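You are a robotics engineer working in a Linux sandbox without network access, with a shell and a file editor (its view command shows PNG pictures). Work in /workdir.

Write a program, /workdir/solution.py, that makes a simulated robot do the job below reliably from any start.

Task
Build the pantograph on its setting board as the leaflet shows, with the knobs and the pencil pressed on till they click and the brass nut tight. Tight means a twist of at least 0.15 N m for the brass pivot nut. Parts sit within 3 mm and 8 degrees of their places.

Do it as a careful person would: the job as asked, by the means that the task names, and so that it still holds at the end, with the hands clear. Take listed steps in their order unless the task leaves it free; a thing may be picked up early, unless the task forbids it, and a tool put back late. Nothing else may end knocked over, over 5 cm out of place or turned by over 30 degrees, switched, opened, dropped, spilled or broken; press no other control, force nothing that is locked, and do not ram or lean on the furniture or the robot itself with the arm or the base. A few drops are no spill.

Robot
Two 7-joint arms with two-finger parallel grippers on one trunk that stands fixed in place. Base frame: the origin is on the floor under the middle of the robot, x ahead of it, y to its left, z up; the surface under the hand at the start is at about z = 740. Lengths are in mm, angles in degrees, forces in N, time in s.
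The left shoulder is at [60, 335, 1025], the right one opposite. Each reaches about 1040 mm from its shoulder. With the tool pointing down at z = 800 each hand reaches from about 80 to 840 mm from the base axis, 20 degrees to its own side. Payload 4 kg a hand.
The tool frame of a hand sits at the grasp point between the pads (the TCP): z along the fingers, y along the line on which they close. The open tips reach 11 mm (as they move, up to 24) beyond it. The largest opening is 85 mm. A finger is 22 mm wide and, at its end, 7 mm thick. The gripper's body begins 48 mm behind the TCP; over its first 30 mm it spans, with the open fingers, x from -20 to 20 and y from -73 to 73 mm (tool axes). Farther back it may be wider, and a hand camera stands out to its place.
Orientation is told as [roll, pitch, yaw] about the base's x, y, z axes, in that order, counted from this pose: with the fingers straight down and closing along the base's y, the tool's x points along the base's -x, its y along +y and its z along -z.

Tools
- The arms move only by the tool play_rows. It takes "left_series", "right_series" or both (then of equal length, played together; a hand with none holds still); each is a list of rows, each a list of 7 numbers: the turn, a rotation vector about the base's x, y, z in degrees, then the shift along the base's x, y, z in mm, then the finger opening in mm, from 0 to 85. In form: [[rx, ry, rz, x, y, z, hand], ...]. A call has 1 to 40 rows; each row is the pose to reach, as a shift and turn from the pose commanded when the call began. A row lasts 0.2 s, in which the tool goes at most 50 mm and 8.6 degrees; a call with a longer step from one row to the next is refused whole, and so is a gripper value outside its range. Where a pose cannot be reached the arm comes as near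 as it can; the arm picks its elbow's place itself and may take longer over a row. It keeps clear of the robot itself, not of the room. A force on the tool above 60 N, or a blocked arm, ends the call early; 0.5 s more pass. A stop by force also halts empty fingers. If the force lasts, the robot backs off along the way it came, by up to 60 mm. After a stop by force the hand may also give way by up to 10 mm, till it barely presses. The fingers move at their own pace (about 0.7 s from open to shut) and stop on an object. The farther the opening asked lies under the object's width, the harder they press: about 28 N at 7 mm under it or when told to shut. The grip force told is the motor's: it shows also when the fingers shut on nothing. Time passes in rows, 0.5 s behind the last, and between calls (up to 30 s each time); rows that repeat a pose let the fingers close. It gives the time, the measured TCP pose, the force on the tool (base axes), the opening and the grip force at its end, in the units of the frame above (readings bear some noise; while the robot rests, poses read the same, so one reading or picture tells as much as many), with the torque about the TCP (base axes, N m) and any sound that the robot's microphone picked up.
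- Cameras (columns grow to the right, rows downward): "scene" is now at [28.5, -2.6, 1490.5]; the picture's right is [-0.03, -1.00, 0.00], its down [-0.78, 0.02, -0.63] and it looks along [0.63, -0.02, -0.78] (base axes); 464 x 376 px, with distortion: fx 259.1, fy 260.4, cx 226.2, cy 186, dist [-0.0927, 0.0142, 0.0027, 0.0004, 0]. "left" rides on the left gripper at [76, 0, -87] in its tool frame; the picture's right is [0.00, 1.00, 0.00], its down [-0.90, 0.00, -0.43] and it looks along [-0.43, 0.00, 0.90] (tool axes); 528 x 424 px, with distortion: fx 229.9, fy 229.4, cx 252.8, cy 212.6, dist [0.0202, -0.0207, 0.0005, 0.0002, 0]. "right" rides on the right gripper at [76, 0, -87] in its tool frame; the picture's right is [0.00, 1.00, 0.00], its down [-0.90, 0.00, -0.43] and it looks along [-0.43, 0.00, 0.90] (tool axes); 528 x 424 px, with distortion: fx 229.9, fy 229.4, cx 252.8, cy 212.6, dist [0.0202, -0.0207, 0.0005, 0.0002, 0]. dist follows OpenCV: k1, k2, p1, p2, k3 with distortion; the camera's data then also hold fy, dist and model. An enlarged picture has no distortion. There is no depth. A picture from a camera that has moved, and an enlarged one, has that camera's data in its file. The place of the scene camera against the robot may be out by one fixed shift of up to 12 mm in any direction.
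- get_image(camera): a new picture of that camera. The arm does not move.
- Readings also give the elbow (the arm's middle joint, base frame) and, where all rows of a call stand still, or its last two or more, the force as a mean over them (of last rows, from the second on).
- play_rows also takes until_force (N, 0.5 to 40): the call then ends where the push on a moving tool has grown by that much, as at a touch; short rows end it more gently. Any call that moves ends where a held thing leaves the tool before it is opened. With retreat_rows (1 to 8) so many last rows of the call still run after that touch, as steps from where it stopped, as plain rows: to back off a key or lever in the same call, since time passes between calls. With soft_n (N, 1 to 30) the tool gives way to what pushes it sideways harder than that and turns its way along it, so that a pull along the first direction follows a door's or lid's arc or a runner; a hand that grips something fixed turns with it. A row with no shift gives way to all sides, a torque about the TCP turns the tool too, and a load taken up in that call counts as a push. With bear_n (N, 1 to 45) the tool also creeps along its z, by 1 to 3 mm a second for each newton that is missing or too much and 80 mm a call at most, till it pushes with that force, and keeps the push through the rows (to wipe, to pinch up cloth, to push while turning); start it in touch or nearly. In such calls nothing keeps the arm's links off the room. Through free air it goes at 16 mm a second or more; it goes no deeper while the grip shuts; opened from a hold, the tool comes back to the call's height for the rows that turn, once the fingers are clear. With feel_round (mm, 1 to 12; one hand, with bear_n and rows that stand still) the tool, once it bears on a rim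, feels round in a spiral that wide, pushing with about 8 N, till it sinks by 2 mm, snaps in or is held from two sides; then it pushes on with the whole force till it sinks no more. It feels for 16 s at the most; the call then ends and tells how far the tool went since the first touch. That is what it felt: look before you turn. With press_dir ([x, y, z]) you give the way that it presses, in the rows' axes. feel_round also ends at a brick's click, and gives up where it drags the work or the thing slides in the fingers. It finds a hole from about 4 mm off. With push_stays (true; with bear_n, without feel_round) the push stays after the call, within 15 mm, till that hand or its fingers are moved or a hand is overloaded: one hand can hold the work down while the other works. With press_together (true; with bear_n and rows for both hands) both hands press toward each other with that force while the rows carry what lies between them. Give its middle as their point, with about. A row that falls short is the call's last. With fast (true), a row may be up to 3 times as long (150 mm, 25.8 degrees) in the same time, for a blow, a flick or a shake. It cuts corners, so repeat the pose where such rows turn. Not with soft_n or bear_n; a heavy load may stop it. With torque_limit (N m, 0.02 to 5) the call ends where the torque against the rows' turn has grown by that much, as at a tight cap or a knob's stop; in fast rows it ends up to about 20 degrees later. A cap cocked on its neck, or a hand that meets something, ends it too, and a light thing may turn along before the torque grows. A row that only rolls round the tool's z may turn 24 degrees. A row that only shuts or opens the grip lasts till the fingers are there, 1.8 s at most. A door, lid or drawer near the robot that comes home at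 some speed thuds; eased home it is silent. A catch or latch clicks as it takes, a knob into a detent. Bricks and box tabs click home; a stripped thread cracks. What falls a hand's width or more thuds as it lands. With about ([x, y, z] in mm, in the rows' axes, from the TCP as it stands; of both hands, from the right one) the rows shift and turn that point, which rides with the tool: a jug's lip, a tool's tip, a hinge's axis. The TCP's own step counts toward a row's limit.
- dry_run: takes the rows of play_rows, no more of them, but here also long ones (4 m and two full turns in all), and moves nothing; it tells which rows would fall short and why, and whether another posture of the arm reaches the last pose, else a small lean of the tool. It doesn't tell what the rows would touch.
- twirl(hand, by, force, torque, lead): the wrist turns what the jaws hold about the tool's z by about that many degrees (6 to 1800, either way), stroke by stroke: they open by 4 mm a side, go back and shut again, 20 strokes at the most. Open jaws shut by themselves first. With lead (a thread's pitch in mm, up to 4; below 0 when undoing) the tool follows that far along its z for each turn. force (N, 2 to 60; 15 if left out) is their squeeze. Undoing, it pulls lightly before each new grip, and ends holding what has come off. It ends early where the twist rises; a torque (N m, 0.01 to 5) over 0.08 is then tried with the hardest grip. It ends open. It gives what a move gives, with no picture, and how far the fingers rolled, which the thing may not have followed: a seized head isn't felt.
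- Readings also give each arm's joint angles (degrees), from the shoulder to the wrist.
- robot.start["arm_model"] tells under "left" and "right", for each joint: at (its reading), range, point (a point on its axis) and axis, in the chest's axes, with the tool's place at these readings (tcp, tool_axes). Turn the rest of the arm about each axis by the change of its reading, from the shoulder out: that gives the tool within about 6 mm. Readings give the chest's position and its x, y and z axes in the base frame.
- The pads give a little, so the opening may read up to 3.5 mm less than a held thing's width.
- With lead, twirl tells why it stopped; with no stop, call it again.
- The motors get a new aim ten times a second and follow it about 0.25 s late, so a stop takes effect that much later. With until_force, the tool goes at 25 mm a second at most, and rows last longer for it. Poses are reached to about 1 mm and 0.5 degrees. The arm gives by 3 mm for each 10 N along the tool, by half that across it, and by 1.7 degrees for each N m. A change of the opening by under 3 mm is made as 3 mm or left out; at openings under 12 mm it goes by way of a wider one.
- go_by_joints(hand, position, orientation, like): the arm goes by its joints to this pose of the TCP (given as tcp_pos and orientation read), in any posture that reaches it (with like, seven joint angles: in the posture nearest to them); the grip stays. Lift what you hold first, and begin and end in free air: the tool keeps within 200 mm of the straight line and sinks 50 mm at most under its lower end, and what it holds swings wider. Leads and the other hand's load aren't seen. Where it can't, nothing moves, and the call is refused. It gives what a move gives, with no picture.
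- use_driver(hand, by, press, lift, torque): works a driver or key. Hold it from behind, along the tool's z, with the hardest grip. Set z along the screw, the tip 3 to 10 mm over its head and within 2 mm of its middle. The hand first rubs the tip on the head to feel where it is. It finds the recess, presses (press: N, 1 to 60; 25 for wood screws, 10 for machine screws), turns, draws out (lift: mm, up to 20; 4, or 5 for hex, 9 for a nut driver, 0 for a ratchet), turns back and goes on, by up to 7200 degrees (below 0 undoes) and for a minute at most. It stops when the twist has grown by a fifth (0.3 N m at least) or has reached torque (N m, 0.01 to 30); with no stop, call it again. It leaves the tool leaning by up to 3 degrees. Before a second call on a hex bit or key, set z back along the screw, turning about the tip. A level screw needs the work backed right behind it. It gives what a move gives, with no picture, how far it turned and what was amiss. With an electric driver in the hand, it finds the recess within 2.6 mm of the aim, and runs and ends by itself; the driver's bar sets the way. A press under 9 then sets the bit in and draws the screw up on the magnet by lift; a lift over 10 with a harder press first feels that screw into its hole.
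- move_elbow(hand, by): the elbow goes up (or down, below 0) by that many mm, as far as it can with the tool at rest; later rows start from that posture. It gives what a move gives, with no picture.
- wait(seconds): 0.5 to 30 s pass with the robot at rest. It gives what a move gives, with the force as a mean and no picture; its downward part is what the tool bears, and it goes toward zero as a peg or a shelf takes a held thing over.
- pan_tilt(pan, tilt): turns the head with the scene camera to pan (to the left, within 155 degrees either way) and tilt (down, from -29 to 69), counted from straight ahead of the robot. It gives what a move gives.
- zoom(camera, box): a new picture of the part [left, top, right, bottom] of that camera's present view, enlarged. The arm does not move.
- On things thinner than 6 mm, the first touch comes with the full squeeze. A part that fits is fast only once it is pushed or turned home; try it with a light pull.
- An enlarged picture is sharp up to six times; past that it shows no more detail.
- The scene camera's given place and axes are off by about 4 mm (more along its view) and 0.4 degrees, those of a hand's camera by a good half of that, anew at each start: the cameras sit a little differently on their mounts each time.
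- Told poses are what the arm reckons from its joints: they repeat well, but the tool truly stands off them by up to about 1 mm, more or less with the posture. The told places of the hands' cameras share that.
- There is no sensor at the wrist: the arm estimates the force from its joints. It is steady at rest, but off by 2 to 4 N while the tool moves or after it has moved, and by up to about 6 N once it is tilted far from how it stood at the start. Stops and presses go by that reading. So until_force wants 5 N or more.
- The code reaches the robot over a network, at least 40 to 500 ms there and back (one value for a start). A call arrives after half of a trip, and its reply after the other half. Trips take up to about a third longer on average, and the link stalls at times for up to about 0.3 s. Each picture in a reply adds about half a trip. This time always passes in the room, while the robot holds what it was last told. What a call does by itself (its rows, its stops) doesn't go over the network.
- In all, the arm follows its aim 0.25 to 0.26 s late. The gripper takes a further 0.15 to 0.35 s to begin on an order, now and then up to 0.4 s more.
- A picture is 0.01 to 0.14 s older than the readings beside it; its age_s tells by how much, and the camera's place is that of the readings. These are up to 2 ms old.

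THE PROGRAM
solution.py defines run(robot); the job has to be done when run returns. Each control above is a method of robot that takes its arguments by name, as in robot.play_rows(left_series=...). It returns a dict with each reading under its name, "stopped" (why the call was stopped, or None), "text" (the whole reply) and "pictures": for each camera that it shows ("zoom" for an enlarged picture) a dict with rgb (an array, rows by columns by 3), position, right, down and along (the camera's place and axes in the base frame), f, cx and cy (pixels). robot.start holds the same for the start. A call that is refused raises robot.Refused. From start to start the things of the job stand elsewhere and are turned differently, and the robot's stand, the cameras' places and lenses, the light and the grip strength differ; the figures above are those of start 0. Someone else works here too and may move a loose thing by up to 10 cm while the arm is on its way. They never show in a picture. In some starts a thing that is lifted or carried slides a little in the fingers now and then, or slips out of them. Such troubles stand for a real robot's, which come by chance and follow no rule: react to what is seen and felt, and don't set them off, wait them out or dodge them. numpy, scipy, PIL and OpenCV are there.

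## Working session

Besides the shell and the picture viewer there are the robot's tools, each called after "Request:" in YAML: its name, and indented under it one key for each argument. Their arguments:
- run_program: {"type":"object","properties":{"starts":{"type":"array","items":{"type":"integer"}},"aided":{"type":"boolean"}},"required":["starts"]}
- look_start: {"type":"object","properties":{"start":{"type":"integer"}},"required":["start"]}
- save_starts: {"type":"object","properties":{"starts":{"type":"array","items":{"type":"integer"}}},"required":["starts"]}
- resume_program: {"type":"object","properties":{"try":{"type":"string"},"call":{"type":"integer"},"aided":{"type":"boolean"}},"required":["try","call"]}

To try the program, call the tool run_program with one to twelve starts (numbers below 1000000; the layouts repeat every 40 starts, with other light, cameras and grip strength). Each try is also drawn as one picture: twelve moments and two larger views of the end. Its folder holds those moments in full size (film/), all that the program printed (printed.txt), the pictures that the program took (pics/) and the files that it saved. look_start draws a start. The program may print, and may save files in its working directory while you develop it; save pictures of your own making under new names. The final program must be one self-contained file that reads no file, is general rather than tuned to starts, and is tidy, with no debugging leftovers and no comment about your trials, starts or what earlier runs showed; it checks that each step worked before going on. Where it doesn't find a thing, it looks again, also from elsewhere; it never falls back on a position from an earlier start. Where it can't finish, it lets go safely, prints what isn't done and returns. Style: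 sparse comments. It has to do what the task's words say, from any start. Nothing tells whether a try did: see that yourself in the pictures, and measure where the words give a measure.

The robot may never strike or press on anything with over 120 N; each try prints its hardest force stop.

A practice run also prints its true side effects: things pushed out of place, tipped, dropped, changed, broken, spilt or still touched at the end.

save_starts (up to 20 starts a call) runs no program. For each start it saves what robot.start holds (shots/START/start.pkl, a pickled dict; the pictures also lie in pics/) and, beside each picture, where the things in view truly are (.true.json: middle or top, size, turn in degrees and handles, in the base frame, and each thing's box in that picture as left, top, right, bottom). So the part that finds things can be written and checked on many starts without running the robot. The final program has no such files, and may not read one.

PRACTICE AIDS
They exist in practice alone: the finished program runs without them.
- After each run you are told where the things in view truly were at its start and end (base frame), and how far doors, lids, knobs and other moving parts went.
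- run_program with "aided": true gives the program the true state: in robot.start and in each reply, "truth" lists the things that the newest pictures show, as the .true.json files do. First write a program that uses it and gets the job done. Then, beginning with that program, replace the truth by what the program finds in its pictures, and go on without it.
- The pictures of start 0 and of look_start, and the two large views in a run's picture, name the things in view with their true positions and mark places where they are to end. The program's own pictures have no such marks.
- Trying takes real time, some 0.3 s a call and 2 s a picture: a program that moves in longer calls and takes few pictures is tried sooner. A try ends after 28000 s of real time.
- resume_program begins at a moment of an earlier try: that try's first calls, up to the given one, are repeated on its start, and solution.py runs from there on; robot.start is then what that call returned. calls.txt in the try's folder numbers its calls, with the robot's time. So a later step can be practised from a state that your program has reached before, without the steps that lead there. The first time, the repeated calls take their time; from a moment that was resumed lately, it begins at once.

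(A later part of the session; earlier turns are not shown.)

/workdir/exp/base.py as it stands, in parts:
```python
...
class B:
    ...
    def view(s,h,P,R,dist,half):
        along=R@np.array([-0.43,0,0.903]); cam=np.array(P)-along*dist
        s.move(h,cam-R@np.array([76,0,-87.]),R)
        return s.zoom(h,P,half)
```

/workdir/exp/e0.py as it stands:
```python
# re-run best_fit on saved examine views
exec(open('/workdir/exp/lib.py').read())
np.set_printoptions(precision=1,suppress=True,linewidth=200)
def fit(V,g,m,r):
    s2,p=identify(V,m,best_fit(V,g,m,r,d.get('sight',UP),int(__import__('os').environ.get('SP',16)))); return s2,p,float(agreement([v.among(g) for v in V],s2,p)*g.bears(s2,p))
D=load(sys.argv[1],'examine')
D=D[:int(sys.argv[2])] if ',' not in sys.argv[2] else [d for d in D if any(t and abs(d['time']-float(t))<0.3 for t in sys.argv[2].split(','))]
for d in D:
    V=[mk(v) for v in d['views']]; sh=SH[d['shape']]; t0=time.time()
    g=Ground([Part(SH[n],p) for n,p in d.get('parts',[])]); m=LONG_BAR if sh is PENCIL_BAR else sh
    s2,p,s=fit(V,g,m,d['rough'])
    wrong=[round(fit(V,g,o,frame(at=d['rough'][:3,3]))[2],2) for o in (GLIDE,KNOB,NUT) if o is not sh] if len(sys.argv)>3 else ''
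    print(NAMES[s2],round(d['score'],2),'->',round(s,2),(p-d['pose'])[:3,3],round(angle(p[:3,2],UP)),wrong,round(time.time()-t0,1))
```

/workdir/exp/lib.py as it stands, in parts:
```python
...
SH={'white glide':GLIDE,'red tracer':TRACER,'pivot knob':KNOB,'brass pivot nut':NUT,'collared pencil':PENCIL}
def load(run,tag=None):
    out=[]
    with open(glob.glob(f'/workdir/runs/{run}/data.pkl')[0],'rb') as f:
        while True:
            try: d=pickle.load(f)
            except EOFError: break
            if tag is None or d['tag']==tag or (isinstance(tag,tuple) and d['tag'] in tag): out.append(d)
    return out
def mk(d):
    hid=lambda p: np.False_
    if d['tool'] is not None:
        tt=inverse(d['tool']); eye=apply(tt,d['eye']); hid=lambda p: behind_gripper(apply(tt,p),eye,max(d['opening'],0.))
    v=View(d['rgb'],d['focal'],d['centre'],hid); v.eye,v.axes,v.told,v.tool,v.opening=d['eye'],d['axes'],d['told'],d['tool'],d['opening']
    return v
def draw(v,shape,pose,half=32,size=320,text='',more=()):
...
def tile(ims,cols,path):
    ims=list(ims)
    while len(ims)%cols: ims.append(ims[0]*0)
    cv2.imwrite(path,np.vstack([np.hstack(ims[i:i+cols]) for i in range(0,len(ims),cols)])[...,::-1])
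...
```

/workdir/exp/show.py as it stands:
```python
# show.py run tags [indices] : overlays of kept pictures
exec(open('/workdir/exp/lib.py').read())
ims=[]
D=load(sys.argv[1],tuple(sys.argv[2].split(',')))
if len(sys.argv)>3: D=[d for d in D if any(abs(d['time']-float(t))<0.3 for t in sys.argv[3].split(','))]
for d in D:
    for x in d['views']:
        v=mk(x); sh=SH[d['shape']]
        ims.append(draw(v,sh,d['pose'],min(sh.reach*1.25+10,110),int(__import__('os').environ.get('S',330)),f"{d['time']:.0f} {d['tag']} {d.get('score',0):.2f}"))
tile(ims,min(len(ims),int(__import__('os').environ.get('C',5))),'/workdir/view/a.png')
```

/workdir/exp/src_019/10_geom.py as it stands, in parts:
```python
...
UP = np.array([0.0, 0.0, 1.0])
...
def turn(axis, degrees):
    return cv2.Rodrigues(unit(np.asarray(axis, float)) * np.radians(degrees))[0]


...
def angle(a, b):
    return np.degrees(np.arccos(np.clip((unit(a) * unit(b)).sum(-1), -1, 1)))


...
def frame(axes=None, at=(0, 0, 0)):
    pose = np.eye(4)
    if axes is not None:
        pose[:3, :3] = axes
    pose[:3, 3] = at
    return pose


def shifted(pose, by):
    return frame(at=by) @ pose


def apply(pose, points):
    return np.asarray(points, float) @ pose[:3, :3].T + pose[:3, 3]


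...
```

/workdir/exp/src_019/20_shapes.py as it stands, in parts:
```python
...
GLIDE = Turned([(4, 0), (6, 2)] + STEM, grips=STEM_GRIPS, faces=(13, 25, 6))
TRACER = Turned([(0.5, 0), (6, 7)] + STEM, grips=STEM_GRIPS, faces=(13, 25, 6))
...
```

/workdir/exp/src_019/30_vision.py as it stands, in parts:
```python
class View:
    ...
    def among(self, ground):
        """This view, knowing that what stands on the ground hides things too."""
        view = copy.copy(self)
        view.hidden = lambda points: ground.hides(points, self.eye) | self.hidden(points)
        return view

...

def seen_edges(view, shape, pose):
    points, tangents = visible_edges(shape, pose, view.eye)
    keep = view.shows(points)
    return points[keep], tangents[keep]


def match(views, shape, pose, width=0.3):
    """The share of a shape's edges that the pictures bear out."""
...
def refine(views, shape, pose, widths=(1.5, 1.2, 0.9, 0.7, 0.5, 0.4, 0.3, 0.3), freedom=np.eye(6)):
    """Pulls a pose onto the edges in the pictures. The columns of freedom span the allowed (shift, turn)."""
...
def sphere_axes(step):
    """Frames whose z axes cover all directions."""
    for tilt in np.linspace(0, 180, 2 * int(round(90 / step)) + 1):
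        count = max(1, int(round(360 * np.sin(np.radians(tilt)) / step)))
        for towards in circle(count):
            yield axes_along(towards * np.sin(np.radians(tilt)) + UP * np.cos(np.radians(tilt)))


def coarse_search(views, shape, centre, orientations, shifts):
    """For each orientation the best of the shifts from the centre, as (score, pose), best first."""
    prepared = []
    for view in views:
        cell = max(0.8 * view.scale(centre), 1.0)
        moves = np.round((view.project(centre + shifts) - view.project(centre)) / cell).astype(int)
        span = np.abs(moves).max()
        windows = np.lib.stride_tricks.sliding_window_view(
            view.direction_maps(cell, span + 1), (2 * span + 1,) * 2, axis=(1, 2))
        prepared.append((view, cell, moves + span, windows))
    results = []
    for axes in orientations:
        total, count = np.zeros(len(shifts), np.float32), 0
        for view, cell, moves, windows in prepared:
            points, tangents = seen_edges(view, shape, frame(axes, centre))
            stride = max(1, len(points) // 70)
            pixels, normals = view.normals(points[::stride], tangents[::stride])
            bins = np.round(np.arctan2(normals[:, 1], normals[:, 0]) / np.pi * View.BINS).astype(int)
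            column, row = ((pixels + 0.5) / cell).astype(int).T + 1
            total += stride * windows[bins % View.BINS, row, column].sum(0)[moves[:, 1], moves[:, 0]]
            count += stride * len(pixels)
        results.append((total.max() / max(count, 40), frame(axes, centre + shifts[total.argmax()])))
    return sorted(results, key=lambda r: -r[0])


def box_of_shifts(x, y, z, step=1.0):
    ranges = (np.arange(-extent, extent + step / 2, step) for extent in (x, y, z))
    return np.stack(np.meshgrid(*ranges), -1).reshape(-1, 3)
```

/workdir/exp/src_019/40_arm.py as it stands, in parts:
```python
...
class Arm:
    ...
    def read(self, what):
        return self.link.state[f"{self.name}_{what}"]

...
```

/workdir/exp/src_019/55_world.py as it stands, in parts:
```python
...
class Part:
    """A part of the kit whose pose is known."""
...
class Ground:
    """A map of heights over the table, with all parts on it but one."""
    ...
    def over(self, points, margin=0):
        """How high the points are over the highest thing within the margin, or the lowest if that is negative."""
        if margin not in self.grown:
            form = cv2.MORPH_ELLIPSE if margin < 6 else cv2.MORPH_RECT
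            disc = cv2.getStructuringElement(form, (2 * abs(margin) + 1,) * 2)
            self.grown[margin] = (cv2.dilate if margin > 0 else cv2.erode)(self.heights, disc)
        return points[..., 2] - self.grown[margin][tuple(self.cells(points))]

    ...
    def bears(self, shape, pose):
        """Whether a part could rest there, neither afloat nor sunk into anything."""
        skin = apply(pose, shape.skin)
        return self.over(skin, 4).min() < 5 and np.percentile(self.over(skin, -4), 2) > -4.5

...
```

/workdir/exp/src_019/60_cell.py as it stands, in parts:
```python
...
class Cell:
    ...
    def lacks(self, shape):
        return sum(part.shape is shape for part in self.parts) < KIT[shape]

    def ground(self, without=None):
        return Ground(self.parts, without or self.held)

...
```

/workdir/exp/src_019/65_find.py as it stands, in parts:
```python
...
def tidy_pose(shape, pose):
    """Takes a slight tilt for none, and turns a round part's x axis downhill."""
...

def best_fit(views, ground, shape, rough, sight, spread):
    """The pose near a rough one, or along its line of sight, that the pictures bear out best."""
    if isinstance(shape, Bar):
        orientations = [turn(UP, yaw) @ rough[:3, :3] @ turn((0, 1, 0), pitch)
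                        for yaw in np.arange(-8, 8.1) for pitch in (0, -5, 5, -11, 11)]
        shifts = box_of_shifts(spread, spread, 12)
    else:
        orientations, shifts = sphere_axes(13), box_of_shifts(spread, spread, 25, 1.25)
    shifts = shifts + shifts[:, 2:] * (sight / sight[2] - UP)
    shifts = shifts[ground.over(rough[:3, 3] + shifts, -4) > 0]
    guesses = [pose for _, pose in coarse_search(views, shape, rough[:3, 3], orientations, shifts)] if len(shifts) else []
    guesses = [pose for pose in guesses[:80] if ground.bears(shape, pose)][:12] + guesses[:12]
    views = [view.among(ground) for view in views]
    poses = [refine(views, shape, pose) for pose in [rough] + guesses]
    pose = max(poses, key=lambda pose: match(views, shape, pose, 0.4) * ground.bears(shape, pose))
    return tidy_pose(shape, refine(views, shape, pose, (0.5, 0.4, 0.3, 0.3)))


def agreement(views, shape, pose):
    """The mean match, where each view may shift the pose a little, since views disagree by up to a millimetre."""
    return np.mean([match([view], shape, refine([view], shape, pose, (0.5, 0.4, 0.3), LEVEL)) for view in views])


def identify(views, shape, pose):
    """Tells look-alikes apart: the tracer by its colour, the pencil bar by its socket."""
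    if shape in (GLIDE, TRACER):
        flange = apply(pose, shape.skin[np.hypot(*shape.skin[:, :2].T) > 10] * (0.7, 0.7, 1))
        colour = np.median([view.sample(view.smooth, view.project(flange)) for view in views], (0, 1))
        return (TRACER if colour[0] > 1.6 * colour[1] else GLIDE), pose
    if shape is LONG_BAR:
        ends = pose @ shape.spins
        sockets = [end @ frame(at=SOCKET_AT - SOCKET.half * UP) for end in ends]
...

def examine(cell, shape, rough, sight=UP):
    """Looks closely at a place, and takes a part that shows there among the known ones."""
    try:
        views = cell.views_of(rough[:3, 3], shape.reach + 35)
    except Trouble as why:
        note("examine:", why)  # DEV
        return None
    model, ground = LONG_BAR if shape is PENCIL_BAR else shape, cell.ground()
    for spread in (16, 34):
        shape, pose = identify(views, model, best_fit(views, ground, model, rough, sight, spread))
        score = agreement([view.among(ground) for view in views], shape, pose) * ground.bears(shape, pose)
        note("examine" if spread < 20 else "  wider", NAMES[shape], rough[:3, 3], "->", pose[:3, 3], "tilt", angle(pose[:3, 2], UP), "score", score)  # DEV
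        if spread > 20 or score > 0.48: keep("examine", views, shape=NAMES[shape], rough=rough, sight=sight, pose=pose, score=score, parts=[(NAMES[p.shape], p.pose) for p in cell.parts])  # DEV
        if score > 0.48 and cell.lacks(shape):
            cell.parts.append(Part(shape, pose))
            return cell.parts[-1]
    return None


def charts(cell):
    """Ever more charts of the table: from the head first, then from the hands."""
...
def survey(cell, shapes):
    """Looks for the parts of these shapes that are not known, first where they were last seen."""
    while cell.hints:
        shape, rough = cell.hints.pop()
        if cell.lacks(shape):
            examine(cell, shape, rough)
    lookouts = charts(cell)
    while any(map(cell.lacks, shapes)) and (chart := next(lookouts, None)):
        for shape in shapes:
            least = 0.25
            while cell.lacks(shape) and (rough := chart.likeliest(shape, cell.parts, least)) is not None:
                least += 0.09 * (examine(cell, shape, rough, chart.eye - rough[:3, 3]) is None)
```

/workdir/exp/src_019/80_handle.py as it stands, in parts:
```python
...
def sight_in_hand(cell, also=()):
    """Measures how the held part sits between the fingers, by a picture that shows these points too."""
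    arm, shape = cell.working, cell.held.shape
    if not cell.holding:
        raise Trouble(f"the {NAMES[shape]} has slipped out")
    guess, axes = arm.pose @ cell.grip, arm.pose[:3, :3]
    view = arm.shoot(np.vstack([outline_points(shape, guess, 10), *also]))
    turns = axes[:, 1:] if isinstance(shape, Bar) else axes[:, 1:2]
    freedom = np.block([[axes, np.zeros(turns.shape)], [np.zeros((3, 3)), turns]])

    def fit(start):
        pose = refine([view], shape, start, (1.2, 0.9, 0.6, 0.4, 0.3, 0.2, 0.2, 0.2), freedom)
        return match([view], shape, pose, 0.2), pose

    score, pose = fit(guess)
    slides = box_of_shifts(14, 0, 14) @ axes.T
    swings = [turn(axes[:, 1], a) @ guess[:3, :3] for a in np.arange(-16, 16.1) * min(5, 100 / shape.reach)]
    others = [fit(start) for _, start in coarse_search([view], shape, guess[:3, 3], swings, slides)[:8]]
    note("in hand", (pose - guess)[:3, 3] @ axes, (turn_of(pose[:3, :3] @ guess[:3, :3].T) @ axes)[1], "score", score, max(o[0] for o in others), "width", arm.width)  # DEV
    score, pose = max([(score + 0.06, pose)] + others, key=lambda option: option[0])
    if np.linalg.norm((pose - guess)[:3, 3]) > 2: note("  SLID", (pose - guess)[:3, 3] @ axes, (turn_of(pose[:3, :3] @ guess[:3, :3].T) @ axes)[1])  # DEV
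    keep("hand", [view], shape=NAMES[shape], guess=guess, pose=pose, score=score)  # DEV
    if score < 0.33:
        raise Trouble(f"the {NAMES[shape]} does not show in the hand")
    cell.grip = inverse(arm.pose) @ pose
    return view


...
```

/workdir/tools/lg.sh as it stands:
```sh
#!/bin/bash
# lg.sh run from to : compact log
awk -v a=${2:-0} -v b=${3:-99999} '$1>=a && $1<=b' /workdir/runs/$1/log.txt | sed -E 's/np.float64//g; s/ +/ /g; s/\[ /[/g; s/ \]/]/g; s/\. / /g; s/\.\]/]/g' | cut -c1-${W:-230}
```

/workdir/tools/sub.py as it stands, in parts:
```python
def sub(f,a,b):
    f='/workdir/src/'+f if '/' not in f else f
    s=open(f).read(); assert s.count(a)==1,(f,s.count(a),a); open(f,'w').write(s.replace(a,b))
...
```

View /workdir/view/a.png

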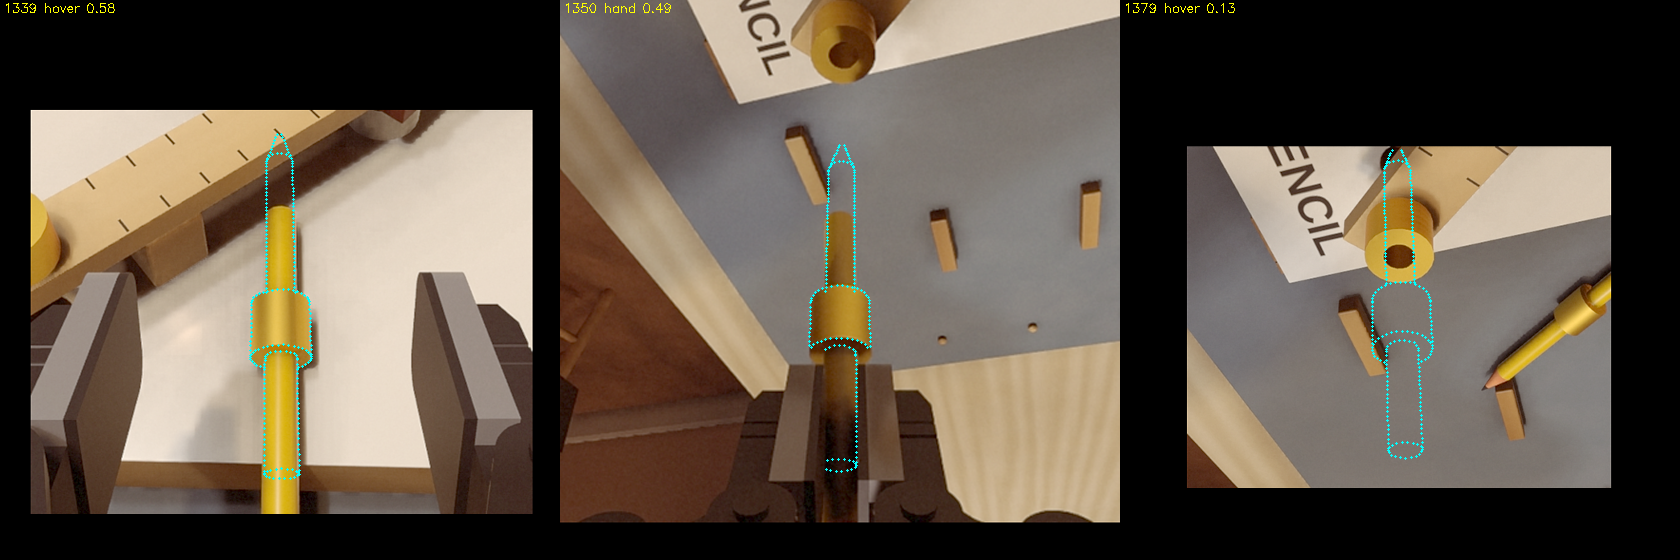

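```bash
cd /workdir; nproc; free -g | head -2; cat > exp/b0.py <<'EOF'
# collect all examine records of runs 017-019 in one file per run, list those with score between lo and hi
exec(open('/workdir/exp/lib.py').read())
import os
for r in sorted(glob.glob('/workdir/runs/01[789]_*')):
    r=os.path.basename(r); D=load(r,'examine')
    sc=np.array([d['score'] for d in D])
    print(r,len(D),'low:',' '.join(f"{d['time']:.1f}:{d['shape'].split()[-1][:5]}:{d['score']:.2f}" for d in D if 0.3<d['score']<0.56))
EOF
python3 exp/b0.py
```

```text
2
               total        used        free      shared  buff/cache   available
Mem:               3           0           3           0           0           3
017_start1 17 low: 
017_start3 17 low: 
017_start7 19 low: 
017_start8 17 low: 
018_start0 39 low: 682.2:knob:0.31
018_start10 19 low: 102.0:trace:0.56
018_start11 33 low: 351.2:trace:0.52 1040.4:penci:0.56 1067.4:penci:0.56
018_start12 18 low: 
018_start13 18 low: 
018_start14 19 low: 
018_start15 25 low: 
018_start2 40 low: 71.3:penci:0.56 140.3:bar:0.56 1034.8:penci:0.55
018_start4 17 low: 
018_start5 20 low: 185.6:glide:0.30
018_start6 19 low: 824.2:penci:0.56
018_start9 18 low: 
019_start16 79 low: 257.4:glide:0.39 1315.5:penci:0.34 1330.0:penci:0.51 1396.0:penci:0.35 1402.2:penci:0.37 1409.4:penci:0.42 1422.1:penci:0.35 1429.1:penci:0.36 1436.2:penci:0.36 1456.1:penci:0.36 1463.0:penci:0.36 1470.6:penci:0.35 1478.5:penci:0.38 1486.2:penci:0.42 1498.9:penci:0.35 1505.8:penci:0.36 1513.0:penci:0.34 1519.8:penci:0.37 1548.4:penci:0.35 1555.3:penci:0.33 1561.8:penci:0.41 1574.8:penci:0.35 1581.0:penci:0.38 1587.7:penci:0.45 1607.0:penci:0.35
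019_start17 26 low: 
019_start18 40 low: 402.0:bar:0.48 417.0:bar:0.40 435.3:bar:0.40 448.6:bar:0.35 457.1:bar:0.37 508.1:bar:0.40 524.3:bar:0.38 537.3:bar:0.36 546.0:bar:0.38 598.5:bar:0.39 614.4:bar:0.39 627.5:bar:0.36 635.9:bar:0.37 686.8:bar:0.40 703.1:bar:0.39 716.4:bar:0.37 725.0:bar:0.38 774.4:bar:0.38 790.2:bar:0.39 802.9:bar:0.35 811.4:bar:0.36 860.1:bar:0.40 876.1:bar:0.40 889.1:bar:0.37 897.7:bar:0.36
019_start19 32 low: 115.6:trace:0.53 349.1:trace:0.45 363.3:trace:0.48 378.6:trace:0.48 426.2:trace:0.46 435.3:trace:0.45 450.6:trace:0.43 459.6:trace:0.42 475.4:trace:0.47 492.3:trace:0.49
019_start20 22 low: 
019_start21 27 low: 582.6:knob:0.39
019_start22 27 low: 
019_start23 29 low: 360.8:bar:0.39
```

```bash
cd /workdir; cat exp/s1.py; S=400 C=4 python3 exp/show.py 019_start16 examine 1315.5,1330.0,1396.0,1409.4
```

```text
# last scene chart of each run, around the board
exec(open('/workdir/exp/lib.py').read())
ims=[]
for r in sys.argv[1:]:
    d=load(r,'examine')[-1] if ':' not in r else [d for d in load(r.split(':')[0],'examine') if abs(d['time']-float(r.split(':')[1]))<.3][0]
    for x in d['views']:
        v=mk(x); sh=SH[d['shape']]; ims.append(draw(v,sh,d['pose'],min(sh.reach+35,135),400,f"{r} {d['time']:.0f} {d['score']:.2f}"))
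tile(ims,4,'/workdir/view/a.png')
```

View /workdir/view/a.png

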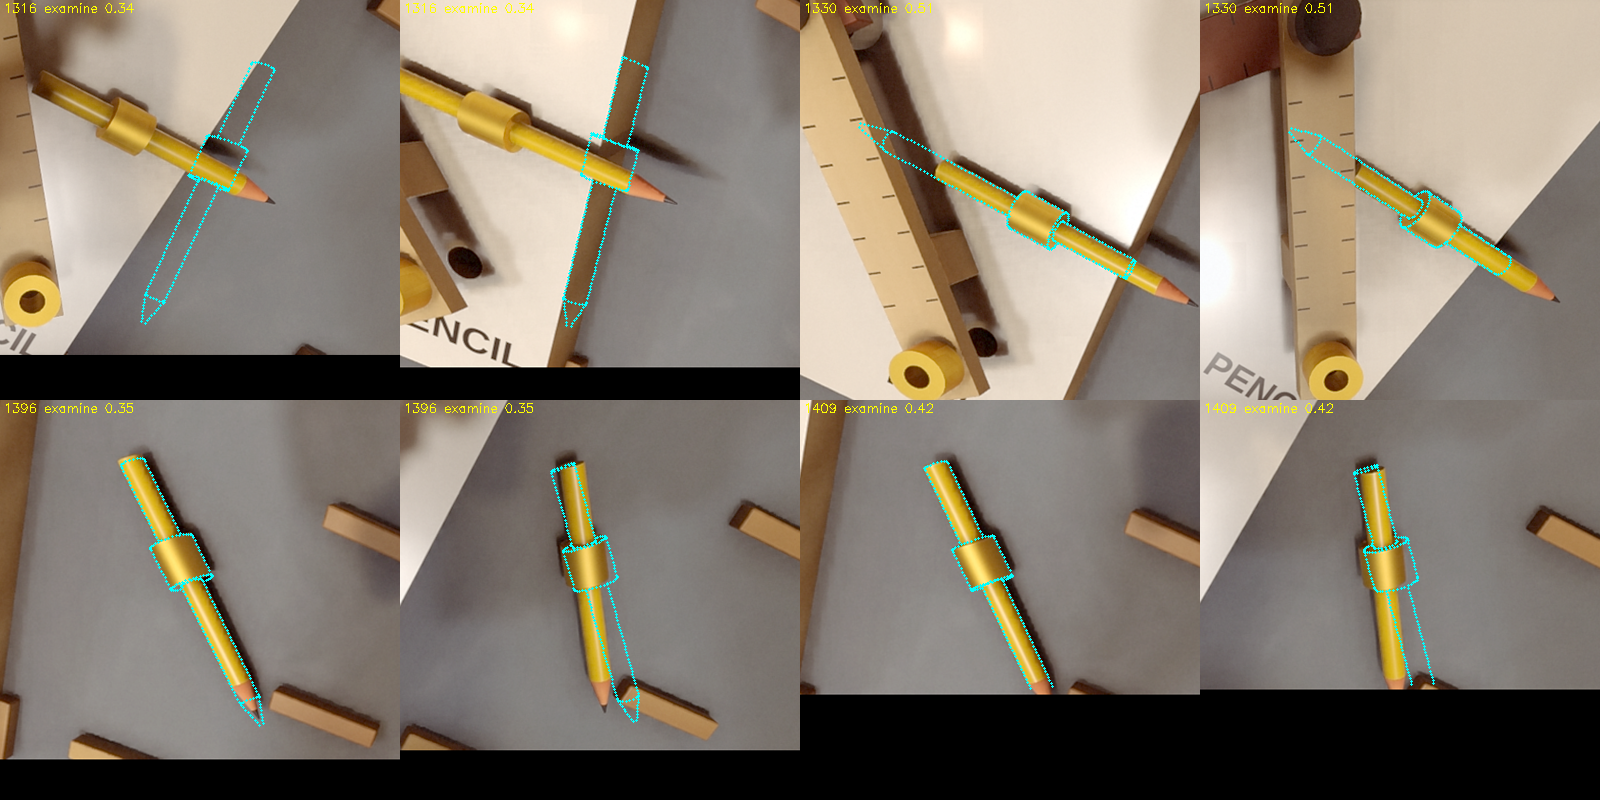

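```bash
cd /workdir; cat > exp/b1.py <<'EOF'
exec(open('/workdir/exp/lib.py').read())
np.set_printoptions(precision=1,suppress=True,linewidth=200)
def rec(run,t): return [d for d in load(run,'examine') if abs(d['time']-t)<.3][0]
d=rec('019_start16',257.4); V=[mk(v) for v in d['views']]; g=Ground([Part(SH[n],p) for n,p in d['parts']]); A=[v.among(g) for v in V]
p=frame(at=(14.85,70,11.1)); q=refine(A,GLIDE,p)
print(match(A,GLIDE,p,.4),match(A,GLIDE,q,.4),q[:3,3],angle(q[:3,2],UP),agreement(A,GLIDE,p),g.bears(GLIDE,p), match(A,GLIDE,d['pose'],.4))
ims=[draw(v,GLIDE,x,40,400) for x in (p,) for v in A]+[draw(v,None,p,40,400) for v in A]
d=rec('019_start19',349.1); V=[mk(v) for v in d['views']]; g=Ground([Part(SH[n],p) for n,p in d['parts']]); A=[v.among(g) for v in V]
ims+=[draw(v,TRACER,d['pose'],40,400) for v in A]+[draw(v,None,d['pose'],40,400) for v in A]
tile(ims,4,'view/a.png')
EOF
python3 exp/b1.py
```

```text
0.24699451192619137 0.7262982954260869 [13.9 70.  11.1] 0.23156661914971696 0.7037242308188639 True 0.4387656390974712
```

View /workdir/view/a.png

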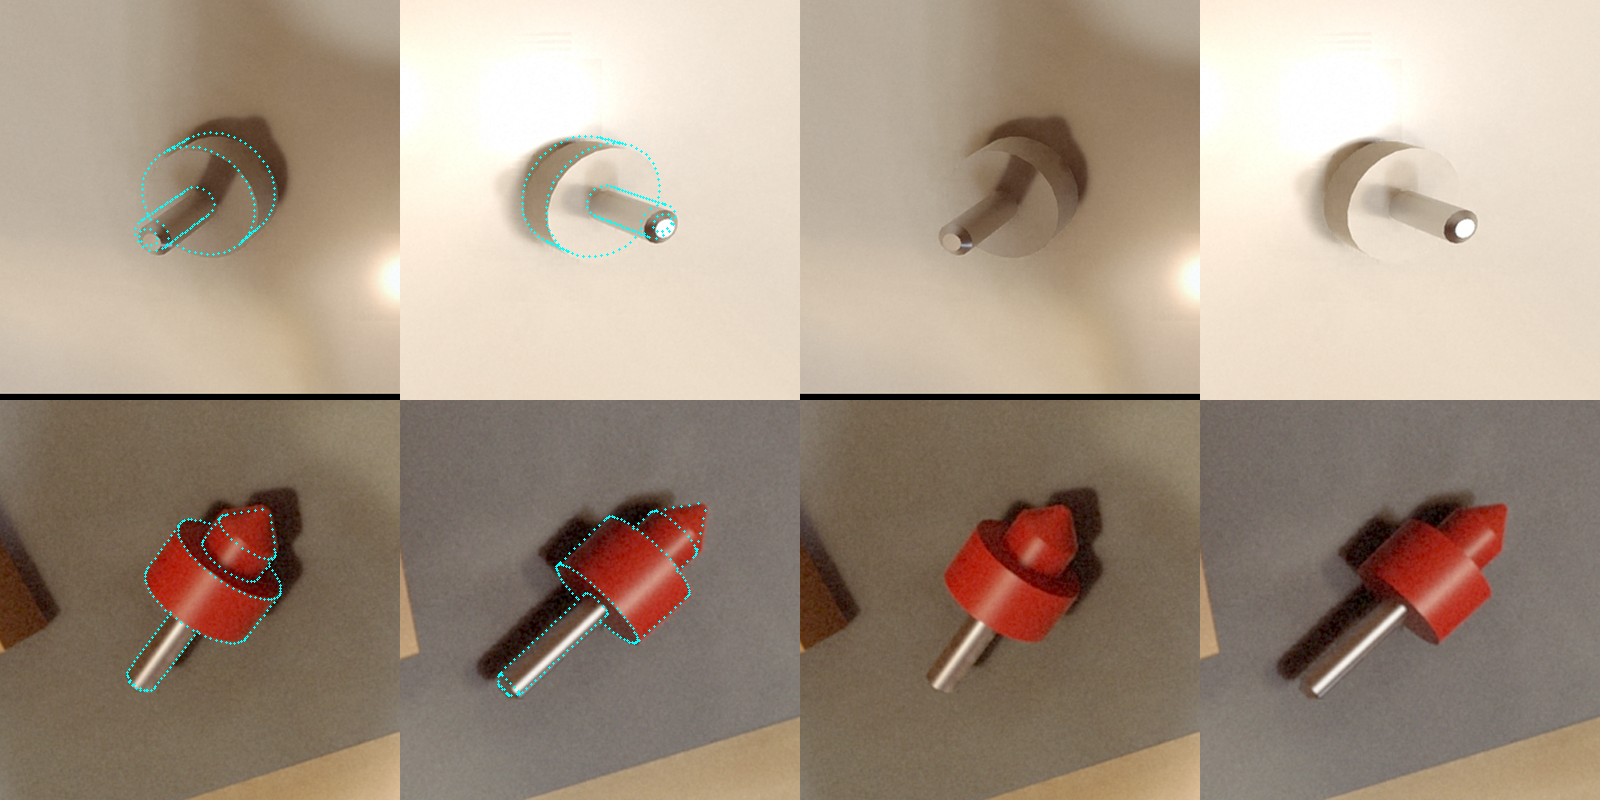

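```bash
cd /workdir; cat tools/sub.py; cat > /tmp/ed.py <<'EOF'
exec(open('/workdir/tools/sub.py').read())
sub('30_vision.py','''def coarse_search(views, shape, centre, orientations, shifts):
    """For each orientation the best of the shifts from the centre, as (score, pose), best first."""
    prepared = []
''','''def coarse_search(views, shape, poses, shifts):
    """Each of these nearby poses moved by the shift that suits it best, the likeliest first."""
    prepared, centre = [], poses[0][:3, 3]
''')
sub('30_vision.py','''    for axes in orientations:
        total, count''','''    for pose in poses:
        total, count''')
sub('30_vision.py','seen_edges(view, shape, frame(axes, centre))','seen_edges(view, shape, pose)')
sub('30_vision.py','''frame(axes, centre + shifts[total.argmax()])))
    return sorted(results, key=lambda r: -r[0])''','''shifted(pose, shifts[total.argmax()])))
    return [pose for _, pose in sorted(results, key=lambda r: -r[0])]''')
sub('80_handle.py','''    swings = [turn(axes[:, 1], a) @ guess[:3, :3] for a in np.arange(-16, 16.1) * min(5, 100 / shape.reach)]
    others = [fit(start) for _, start in coarse_search([view], shape, guess[:3, 3], swings, slides)[:8]]''',
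'''    swings = [frame(turn(axes[:, 1], a) @ guess[:3, :3], guess[:3, 3])
              for a in np.arange(-16, 16.1) * min(5, 100 / shape.reach)]
    others = [fit(start) for start in coarse_search([view], shape, swings, slides)[:8]]''')
s=open('/workdir/src/65_find.py').read()
a=s.index('def best_fit'); b=s.index('def agreement')
s=s[:a]+'''def best_fit(views, ground, shape, rough, sight, spread):
    """The pose near a rough one, or along its line of sight, that the pictures bear out best."""
    among = [view.among(ground) for view in views]

    def score(pose):
        return match(among, shape, pose, 0.4) * ground.bears(shape, pose)

    def search(pictures, known, starts, shifts):
        shifts = shifts + shifts[:, 2:] * (sight / sight[2] - UP)
        shifts = shifts[ground.over(known[:3, 3] + shifts, -4) > 0]
        guesses = coarse_search(pictures, shape, starts, shifts) if len(shifts) else []
        borne = [i for i, pose in enumerate(guesses[:80]) if ground.bears(shape, pose)][:12]
        guesses = [pose for i, pose in enumerate(guesses) if i < 12 or i in borne]
        return max((refine(among, shape, pose) for pose in [known] + guesses), key=score)

    if isinstance(shape, Bar):
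        starts = [rough @ frame(turn(UP, yaw) @ turn((0, 1, 0), pitch))
                  for yaw in np.arange(-8, 8.1) for pitch in (0, -3, 3, -6, 6, -10, 10, -15, 15)]
        best = search(views, rough, starts, box_of_shifts(spread, spread, 25))
    else:
        best = search(views, rough, [frame(axes, rough[:3, 3]) for axes in sphere_axes(13)],
                      box_of_shifts(spread, spread, 25, 1.25))
        if score(best) < 0.7:
            # The thickest part is found most surely, so the finer search turns the shape about that.
            waist = shape.grips[0][0].mean(0)
            starts = [frame(axes, apply(best, waist) - axes @ waist) for axes in sphere_axes(min(10, 290 / shape.reach))]
            best = search(among, best, starts, box_of_shifts(5, 5, 10))
    return tidy_pose(shape, refine(among, shape, best, (0.5, 0.4, 0.3, 0.3)))


'''+s[b:]
open('/workdir/src/65_find.py','w').write(s)
EOF
python3 /tmp/ed.py; grep -n "coarse_search" src/*.py exp/e0.py; python3 exp/e0.py 019_start16 257.4,1315.5,1330.0,1396.0,1402.2,1409.4,1422.1,1587.7; python3 exp/e0.py 019_start18 402.0,417.0,448.6,457.1
```

```text
def sub(f,a,b):
    f='/workdir/src/'+f if '/' not in f else f
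    s=open(f).read(); assert s.count(a)==1,(f,s.count(a),a); open(f,'w').write(s.replace(a,b))
def cut(f,a,b,new):
    f='/workdir/src/'+f if '/' not in f else f
    s=open(f).read(); i=s.index(a); j=s.index(b,i) if b else len(s); open(f,'w').write(s[:i]+new+s[j:])
src/30_vision.py:143:def coarse_search(views, shape, poses, shifts):
src/65_find.py:126:        guesses = coarse_search(pictures, shape, starts, shifts) if len(shifts) else []
src/80_handle.py:59:    others = [fit(start) for start in coarse_search([view], shape, swings, slides)[:8]]
white glide 0.39 -> 0.7 [-0.4 -0.7  0.7] 0  1.9
pencil 0.34 -> 0.35 [-0.2  1.5 -3.5] 96  3.8
pencil 0.51 -> 0.55 [  0.5 -26.6  -0.6] 89  3.7
pencil 0.35 -> 0.6 [-0.9  2.  -4.3] 90  3.7
pencil 0.37 -> 0.57 [-2.   1.3 -4.7] 90  3.7
pencil 0.42 -> 0.65 [-2.   2.  -5.6] 90  3.9
pencil 0.35 -> 0.6 [-1.8  2.8 -6.7] 90  3.6
pencil 0.45 -> 0.65 [-0.5  0.3  2.1] 90  3.6
short bar 0.48 -> 0.71 [ 1.4 -1.8  4.4] 0  0.7
short bar 0.4 -> 0.45 [ 1.   5.4 10.7] 0  0.7
short bar 0.35 -> 0.4 [-0.4 -7.6 10.6] 0  0.7
short bar 0.37 -> 0.42 [-7.   0.2  9.4] 0  0.7
```

```bash
cd /workdir; (python3 exp/e0.py 018_start0 39 > /tmp/a.txt &  python3 exp/e0.py 019_start19 32 > /tmp/b.txt; wait); paste /tmp/a.txt /tmp/b.txt | column -t -s$'\t' | cut -c1-150
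```

```text
bash: column: command not found
```

```bash
cd /workdir; paste -d'|' /tmp/a.txt /tmp/b.txt | sed -E 's/ +/ /g' | cut -c1-150
```

```text
pencil 0.68 -> 0.68 [0. 0. 0.] 0 1.0|pencil 0.64 -> 0.64 [ 0. -0. 0.] 0 3.4
white glide 0.7 -> 0.7 [-0. 0. -0.] 0 2.0|white glide 0.7 -> 0.7 [0. 0. 0.] 0 0.9
white glide 0.18 -> 0.7 [-4.1 0.7 10.9] 0 2.0|white glide 0.57 -> 0.58 [0.1 0. 0.1] 90 2.3
white glide 0.21 -> 0.2 [ 4. 24.5 -16. ] 41 2.3|white glide 0.68 -> 0.68 [-0. 0. -0.] 0 2.1
red tracer 0.15 -> 0.27 [-4.3 0.4 -1.5] 84 2.3|red tracer 0.53 -> 0.53 [-0. 0. 0.] 102 2.3
red tracer 0.73 -> 0.73 [ 0. -0. -0.] 0 2.1|short bar 0.83 -> 0.83 [ 0. -0. 0.] 0 0.8
short bar 0.87 -> 0.87 [-0. 0. -0.] 0 0.8|short bar 0.77 -> 0.77 [0. 0. 0.] 0 0.8
short bar 0.8 -> 0.8 [ 0. 0. -0.] 0 0.8| sockets [0.7 0.1]
 sockets [0.8 0.1]|pencil bar 0.66 -> 0.66 [0. 0. 0.] 0 1.1
pencil bar 0.69 -> 0.69 [ 0. -0. 0.] 0 1.0| sockets [0.1 0.1]
 sockets [0.1 0.1]|plain long bar 0.65 -> 0.65 [0. 0. 0.] 0 1.1
plain long bar 0.58 -> 0.58 [0. 0. 0.] 0 1.0|knob 0.64 -> 0.64 [ 0. -0. 0.] 91 1.7
knob 0.86 -> 0.86 [ 0. 0. -0.] 0 0.7|knob 0.84 -> 0.84 [0. 0. 0.] 0 0.8
knob 0.84 -> 0.84 [-0. -0. -0.] 0 0.8|knob 0.73 -> 0.73 [0. 0. 0.] 90 0.8
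knob 0.87 -> 0.87 [ 0. -0. -0.] 0 0.7|knob 0.81 -> 0.81 [0. 0. 0.] 0 0.8
knob 0.89 -> 0.89 [0. 0. 0.] 0 0.7|brass nut 0.76 -> 0.76 [0. 0. 0.] 31 0.9
brass nut 0.79 -> 0.79 [-0. 0. -0.] 0 0.8|white glide 0.58 -> 0.58 [0. 0. 0.] 91 2.3
red tracer 0.23 -> 0.23 [0.6 0.6 0.8] 23 2.3|red tracer 0.45 -> 0.45 [-0. -0. 0.] 90 2.3
white glide 0.21 -> 0.71 [-7.8 -8.4 15.5] 0 2.4|red tracer 0.48 -> 0.48 [ 0. -0. -0.] 89 2.3
white glide 0.18 -> 0.19 [-2.2 -2.8 -7.4] 158 2.5|red tracer 0.48 -> 0.48 [0. 0. 0.] 90 2.3
white glide 0.23 -> 0.23 [-0.1 -0. -0.2] 65 2.3|red tracer 0.46 -> 0.46 [-0. 0. 0.] 90 2.4
white glide 0.19 -> 0.19 [ 1.3 -1.2 2.4] 29 2.7|red tracer 0.45 -> 0.44 [ 0. 0. -0.] 91 2.2
white glide 0.18 -> 0.17 [-11.7 -9.5 -11.5] 115 2.4|red tracer 0.43 -> 0.46 [-0.2 0. 0.4] 90 2.3
white glide 0.16 -> 0.25 [ 6.6 26.4 37.2] 87 2.4|red tracer 0.42 -> 0.42 [ 0. -0. 0.] 91 2.3
white glide 0.13 -> 0.12 [-12.7 3.2 16.6] 30 2.3|red tracer 0.47 -> 0.47 [-0. -0. -0.] 90 2.2
white glide 0.25 -> 0.26 [ -1.8 -5.8 -11.1] 163 2.3|red tracer 0.49 -> 0.49 [ 0. -0. 0.] 90 2.2
white glide 0.16 -> 0.15 [-17.8 -14.5 1.9] 76 2.4| sockets [0.1 0.1]
white glide 0.17 -> 0.19 [-14.1 -11.6 -6.7] 110 2.6|plain long bar 0.76 -> 0.76 [-0. -0. 0.] 17 1.2
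white glide 0.14 -> 0.2 [ 8. -10.8 12.6] 24 2.4|short bar 0.71 -> 0.71 [ 0. -0. -0.] 0 0.8
white glide 0.23 -> 0.74 [ 4. -5.8 6.2] 0 2.3|short bar 0.62 -> 0.67 [ 0.1 -0.3 -1.1] 4 0.8
white glide 0.0 -> 0.15 [ -0. 0.9 -10.5] 73 2.3|short bar 0.61 -> 0.61 [0. 0. 0.] 3 0.7
white glide 0.73 -> 0.73 [-0. -0. 0.] 0 1.0|short bar 0.62 -> 0.62 [-0. 0. 0.] 3 0.7
red tracer 0.25 -> 0.17 [ 1. -0. 11.4] 13 2.2|short bar 0.63 -> 0.69 [ 0.1 -0.3 -1.2] 4 0.8
white glide 0.23 -> 0.26 [23.4 -6.2 -7.4] 67 2.3|short bar 0.61 -> 0.61 [ 0. -0. -0.] 3 0.7
white glide 0.19 -> 0.24 [ 28.6 -30.3 -4. ] 111 2.3|short bar 0.7 -> 0.7 [ 0. -0. -0.] 3 0.7
white glide 0.68 -> 0.68 [ 0. 0. -0.] 0 1.0|
white glide 0.2 -> 0.2 [-2.6 0.1 0.1] 19 2.2|
white glide 0.73 -> 0.73 [-0. 0. -0.] 0 1.0|
knob 0.31 -> 0.32 [ 1.1 -1.4 3.7] 69 1.8|
knob 0.87 -> 0.87 [ 0. -0. -0.] 0 0.7|
pencil 0.64 -> 0.64 [-0. 0. -0.] 0 3.8|
```

```bash
cd /workdir; cat > /tmp/ed.py <<'EOF'
exec(open('/workdir/tools/sub.py').read())
sub('65_find.py','def examine(cell, shape, rough, sight=UP):','def examine(cell, shape, rough, sight=UP, sure=0.48):')
sub('65_find.py','if spread > 20 or score > 0.48: keep','if spread > 20 or score > sure: keep')
sub('65_find.py','if score > 0.48 and cell.lacks(shape):','if score > sure and cell.lacks(shape):')
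sub('65_find.py','''    lookouts = charts(cell)
''','''    lookouts, sure = charts(cell), 0.48
''')
sub('65_find.py','''chart.eye - rough[:3, 3]) is None)
''','''chart.eye - rough[:3, 3], sure) is None)
        sure = max(sure - 0.04, 0.4)
''')
EOF
python3 /tmp/ed.py; python3 exp/s1.py 019_start19 019_start20 019_start22 019_start18:402.0; cat exp/p1.py; for s in 19 20 22; do cat runs/019_start$s/printed.txt | cut -c1-150; W=150 tools/lg.sh 019_start$s | grep -A3 SABOT | tail -4;  W=150 tools/lg.sh 019_start$s | tail -3; done
```

```text
# p1.py shape n seed : planner on random dropped poses
import sys,time,pickle,json,glob
exec(''.join(open(f).read() for f in sorted(glob.glob('/workdir/src/[0-9]*.py'))))
def note(*a): pass
np.set_printoptions(precision=0,suppress=True,linewidth=200)
class R:
    class Refused(Exception): pass
SH={n:s for s,n in NAMES.items()}; shape=SH[sys.argv[1]]; N=int(sys.argv[2]); seed=int(sys.argv[3])
def drop(g,shape,rng):
    while True:
        xy=vec(rng.uniform(-215,125),rng.uniform(-430,430) if rng.random()<.4 else rng.uniform(-230,230),0); yaw=rng.uniform(0,360)
        bar=isinstance(shape,Bar)
        t0=0 if bar else 90 if shape.half>10 else rng.choice([0,0,90,180])
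        sk=shape.skin[::3]; x=np.r_[xy[:2],yaw,t0,0]
        def pose(x):
            p=level_pose(x[0],x[1],0,x[2])@frame(turn(SIDE,x[3])@turn((1,0,0),x[4]))
            p[2,3]-=g.over(apply(p,sk)).min(); return p
        best=pose(x)
        for k in range(350):
            y=x+rng.normal(size=5)*(1.5,1.5,3,4,3*bar)*(rng.random(5)<.6)*(0.4 if bar else 1); p=pose(y)
            if p[2,3]<best[2,3]-0.02 : x,best=y,p
        if best[0,3]<128 and (not bar or apply(best,sk)[:,0].max()<140): return tidy_pose(shape,best)
fails=[]
for n in range(N):
    rng=np.random.default_rng(seed*1000+n); s=rng.integers(24)
    r=R(); r.start=pickle.load(open(f'/workdir/shots/{s}/start.pkl','rb')); cell=Cell(r)
    b=[t for c in ['scene','left','right'] for t in json.load(open(f'/workdir/shots/{s}/pics/000_{c}.true.json'))['things'] if t['name']=='setting board'][0]['centre']
    for a in cell.arms: a.camera.base=inverse(level_pose(b[0],b[1],772,0))
    steps=leaflet_steps(); k=rng.choice([i for i,st in enumerate(steps) if st.shape is shape]); step=steps[k]
    for st in steps[:k]: p=Part(st.shape,st.pose); p.step=st; p.fast=True; cell.parts.append(p)
    for i,y in ((4,225),(5,290),(6,-290),(7,-225)):
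        if i>k: cell.parts.append(Part(steps[i].shape,level_pose(-25,y,-8,0)))
    if shape is not PENCIL: cell.parts.append(Part(PENCIL,IN_HOLDER))
    part=Part(shape,drop(cell.ground(),shape,rng)); others=[p for p in cell.parts if p.shape is shape and p.step is None]
    for o in others: o.step=steps[0]
    cell.parts.append(part); out=f'{n} b{b[:2]} {part.at} t{part.tilt:.0f} h{heading(part.pose[:3,2 if not isinstance(shape,Bar) else 0]):.0f}'; t0=time.time(); first=part.pose
    for j in range(6):
        try: p,plan,m=choose(cell,step,0)
        except Trouble as e: out+=' FAIL'; fails.append((s,k,first,j)); break
        out+=f" | {'M' if m else 'mv'}{plan.arm.name[0]} {plan.price:.0f}"+('' if m or p is part else ' other')
        if m: break
        p.pose=plan.target; p.moves+=1
    else: out+=' LOOP'
    if 'FAIL' in out or 'LOOP' in out or len(sys.argv)>4 or j>2: print(out,f'{time.time()-t0:.0f}s',flush=True)
print(sys.argv[1],len(fails),'fail of',N)
pickle.dump(fails,open(f'/tmp/fails_{sys.argv[1][-4:]}.pkl','wb'))
Stopped: the short bar cannot be taken.
Not done: the upper short bar; the pencil bar; the knob on the apex pin; the knob on the left pin; the knob on the right pin; the knob on the tracer p
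 580.9 #296 SABOTAGE the lower short bar [-27.52 73.37 78.49]
 585.3 #299 FAILED sabotage
 586.7 #300 recover [-27.42 73.67 78.49] 0.0
 589.8 #302 TROUBLE sabotage
 652.4 #341 TROUBLE the short bar cannot be taken
 658.1 #345 examine short bar [-28.16 68.36 5.88] -> [-28 67.9 4.58] tilt 3.16 score 0.7
 658.1 #345 TROUBLE the short bar cannot be taken
Stopped: the short bar cannot be taken.
Not done: the upper short bar; the pencil bar; the knob on the apex pin; the knob on the left pin; the knob on the right pin; the knob on the tracer p
 392.0 #195 SABOTAGE the lower short bar [-27.33 73.19 78.27]
 396.5 #198 FAILED sabotage
 397.9 #199 recover [-27.33 73.49 78.37] 0.0
 401.1 #201 TROUBLE sabotage
 470.8 #241 TROUBLE the short bar cannot be taken
 476.6 #245 examine short bar [-29.51 66.32 3.86] -> [-29.38 66.34 3.61] tilt 0.0 score 0.77
 476.6 #245 TROUBLE the short bar cannot be taken
Stopped: the plain long bar cannot be taken.
Not done: the plain long bar; the lower short bar; the upper short bar; the pencil bar; the knob on the apex pin; the knob on the left pin; the knob o
 502.1 #247 SABOTAGE the plain long bar [-47.94 201.61 90.35]
 506.6 #250 FAILED sabotage
 508.0 #251 recover [-46.74 202.11 90.45] 0.0
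 511.2 #253 TROUBLE sabotage
 552.7 #277 sockets [0.1 0.12]
 552.7 #277 examine plain long bar [-18.47 197.08 -10.83] -> [-18.35 196.95 -10.94] tilt 2.21 score 0.74
 552.7 #277 TROUBLE the plain long bar cannot be taken
```

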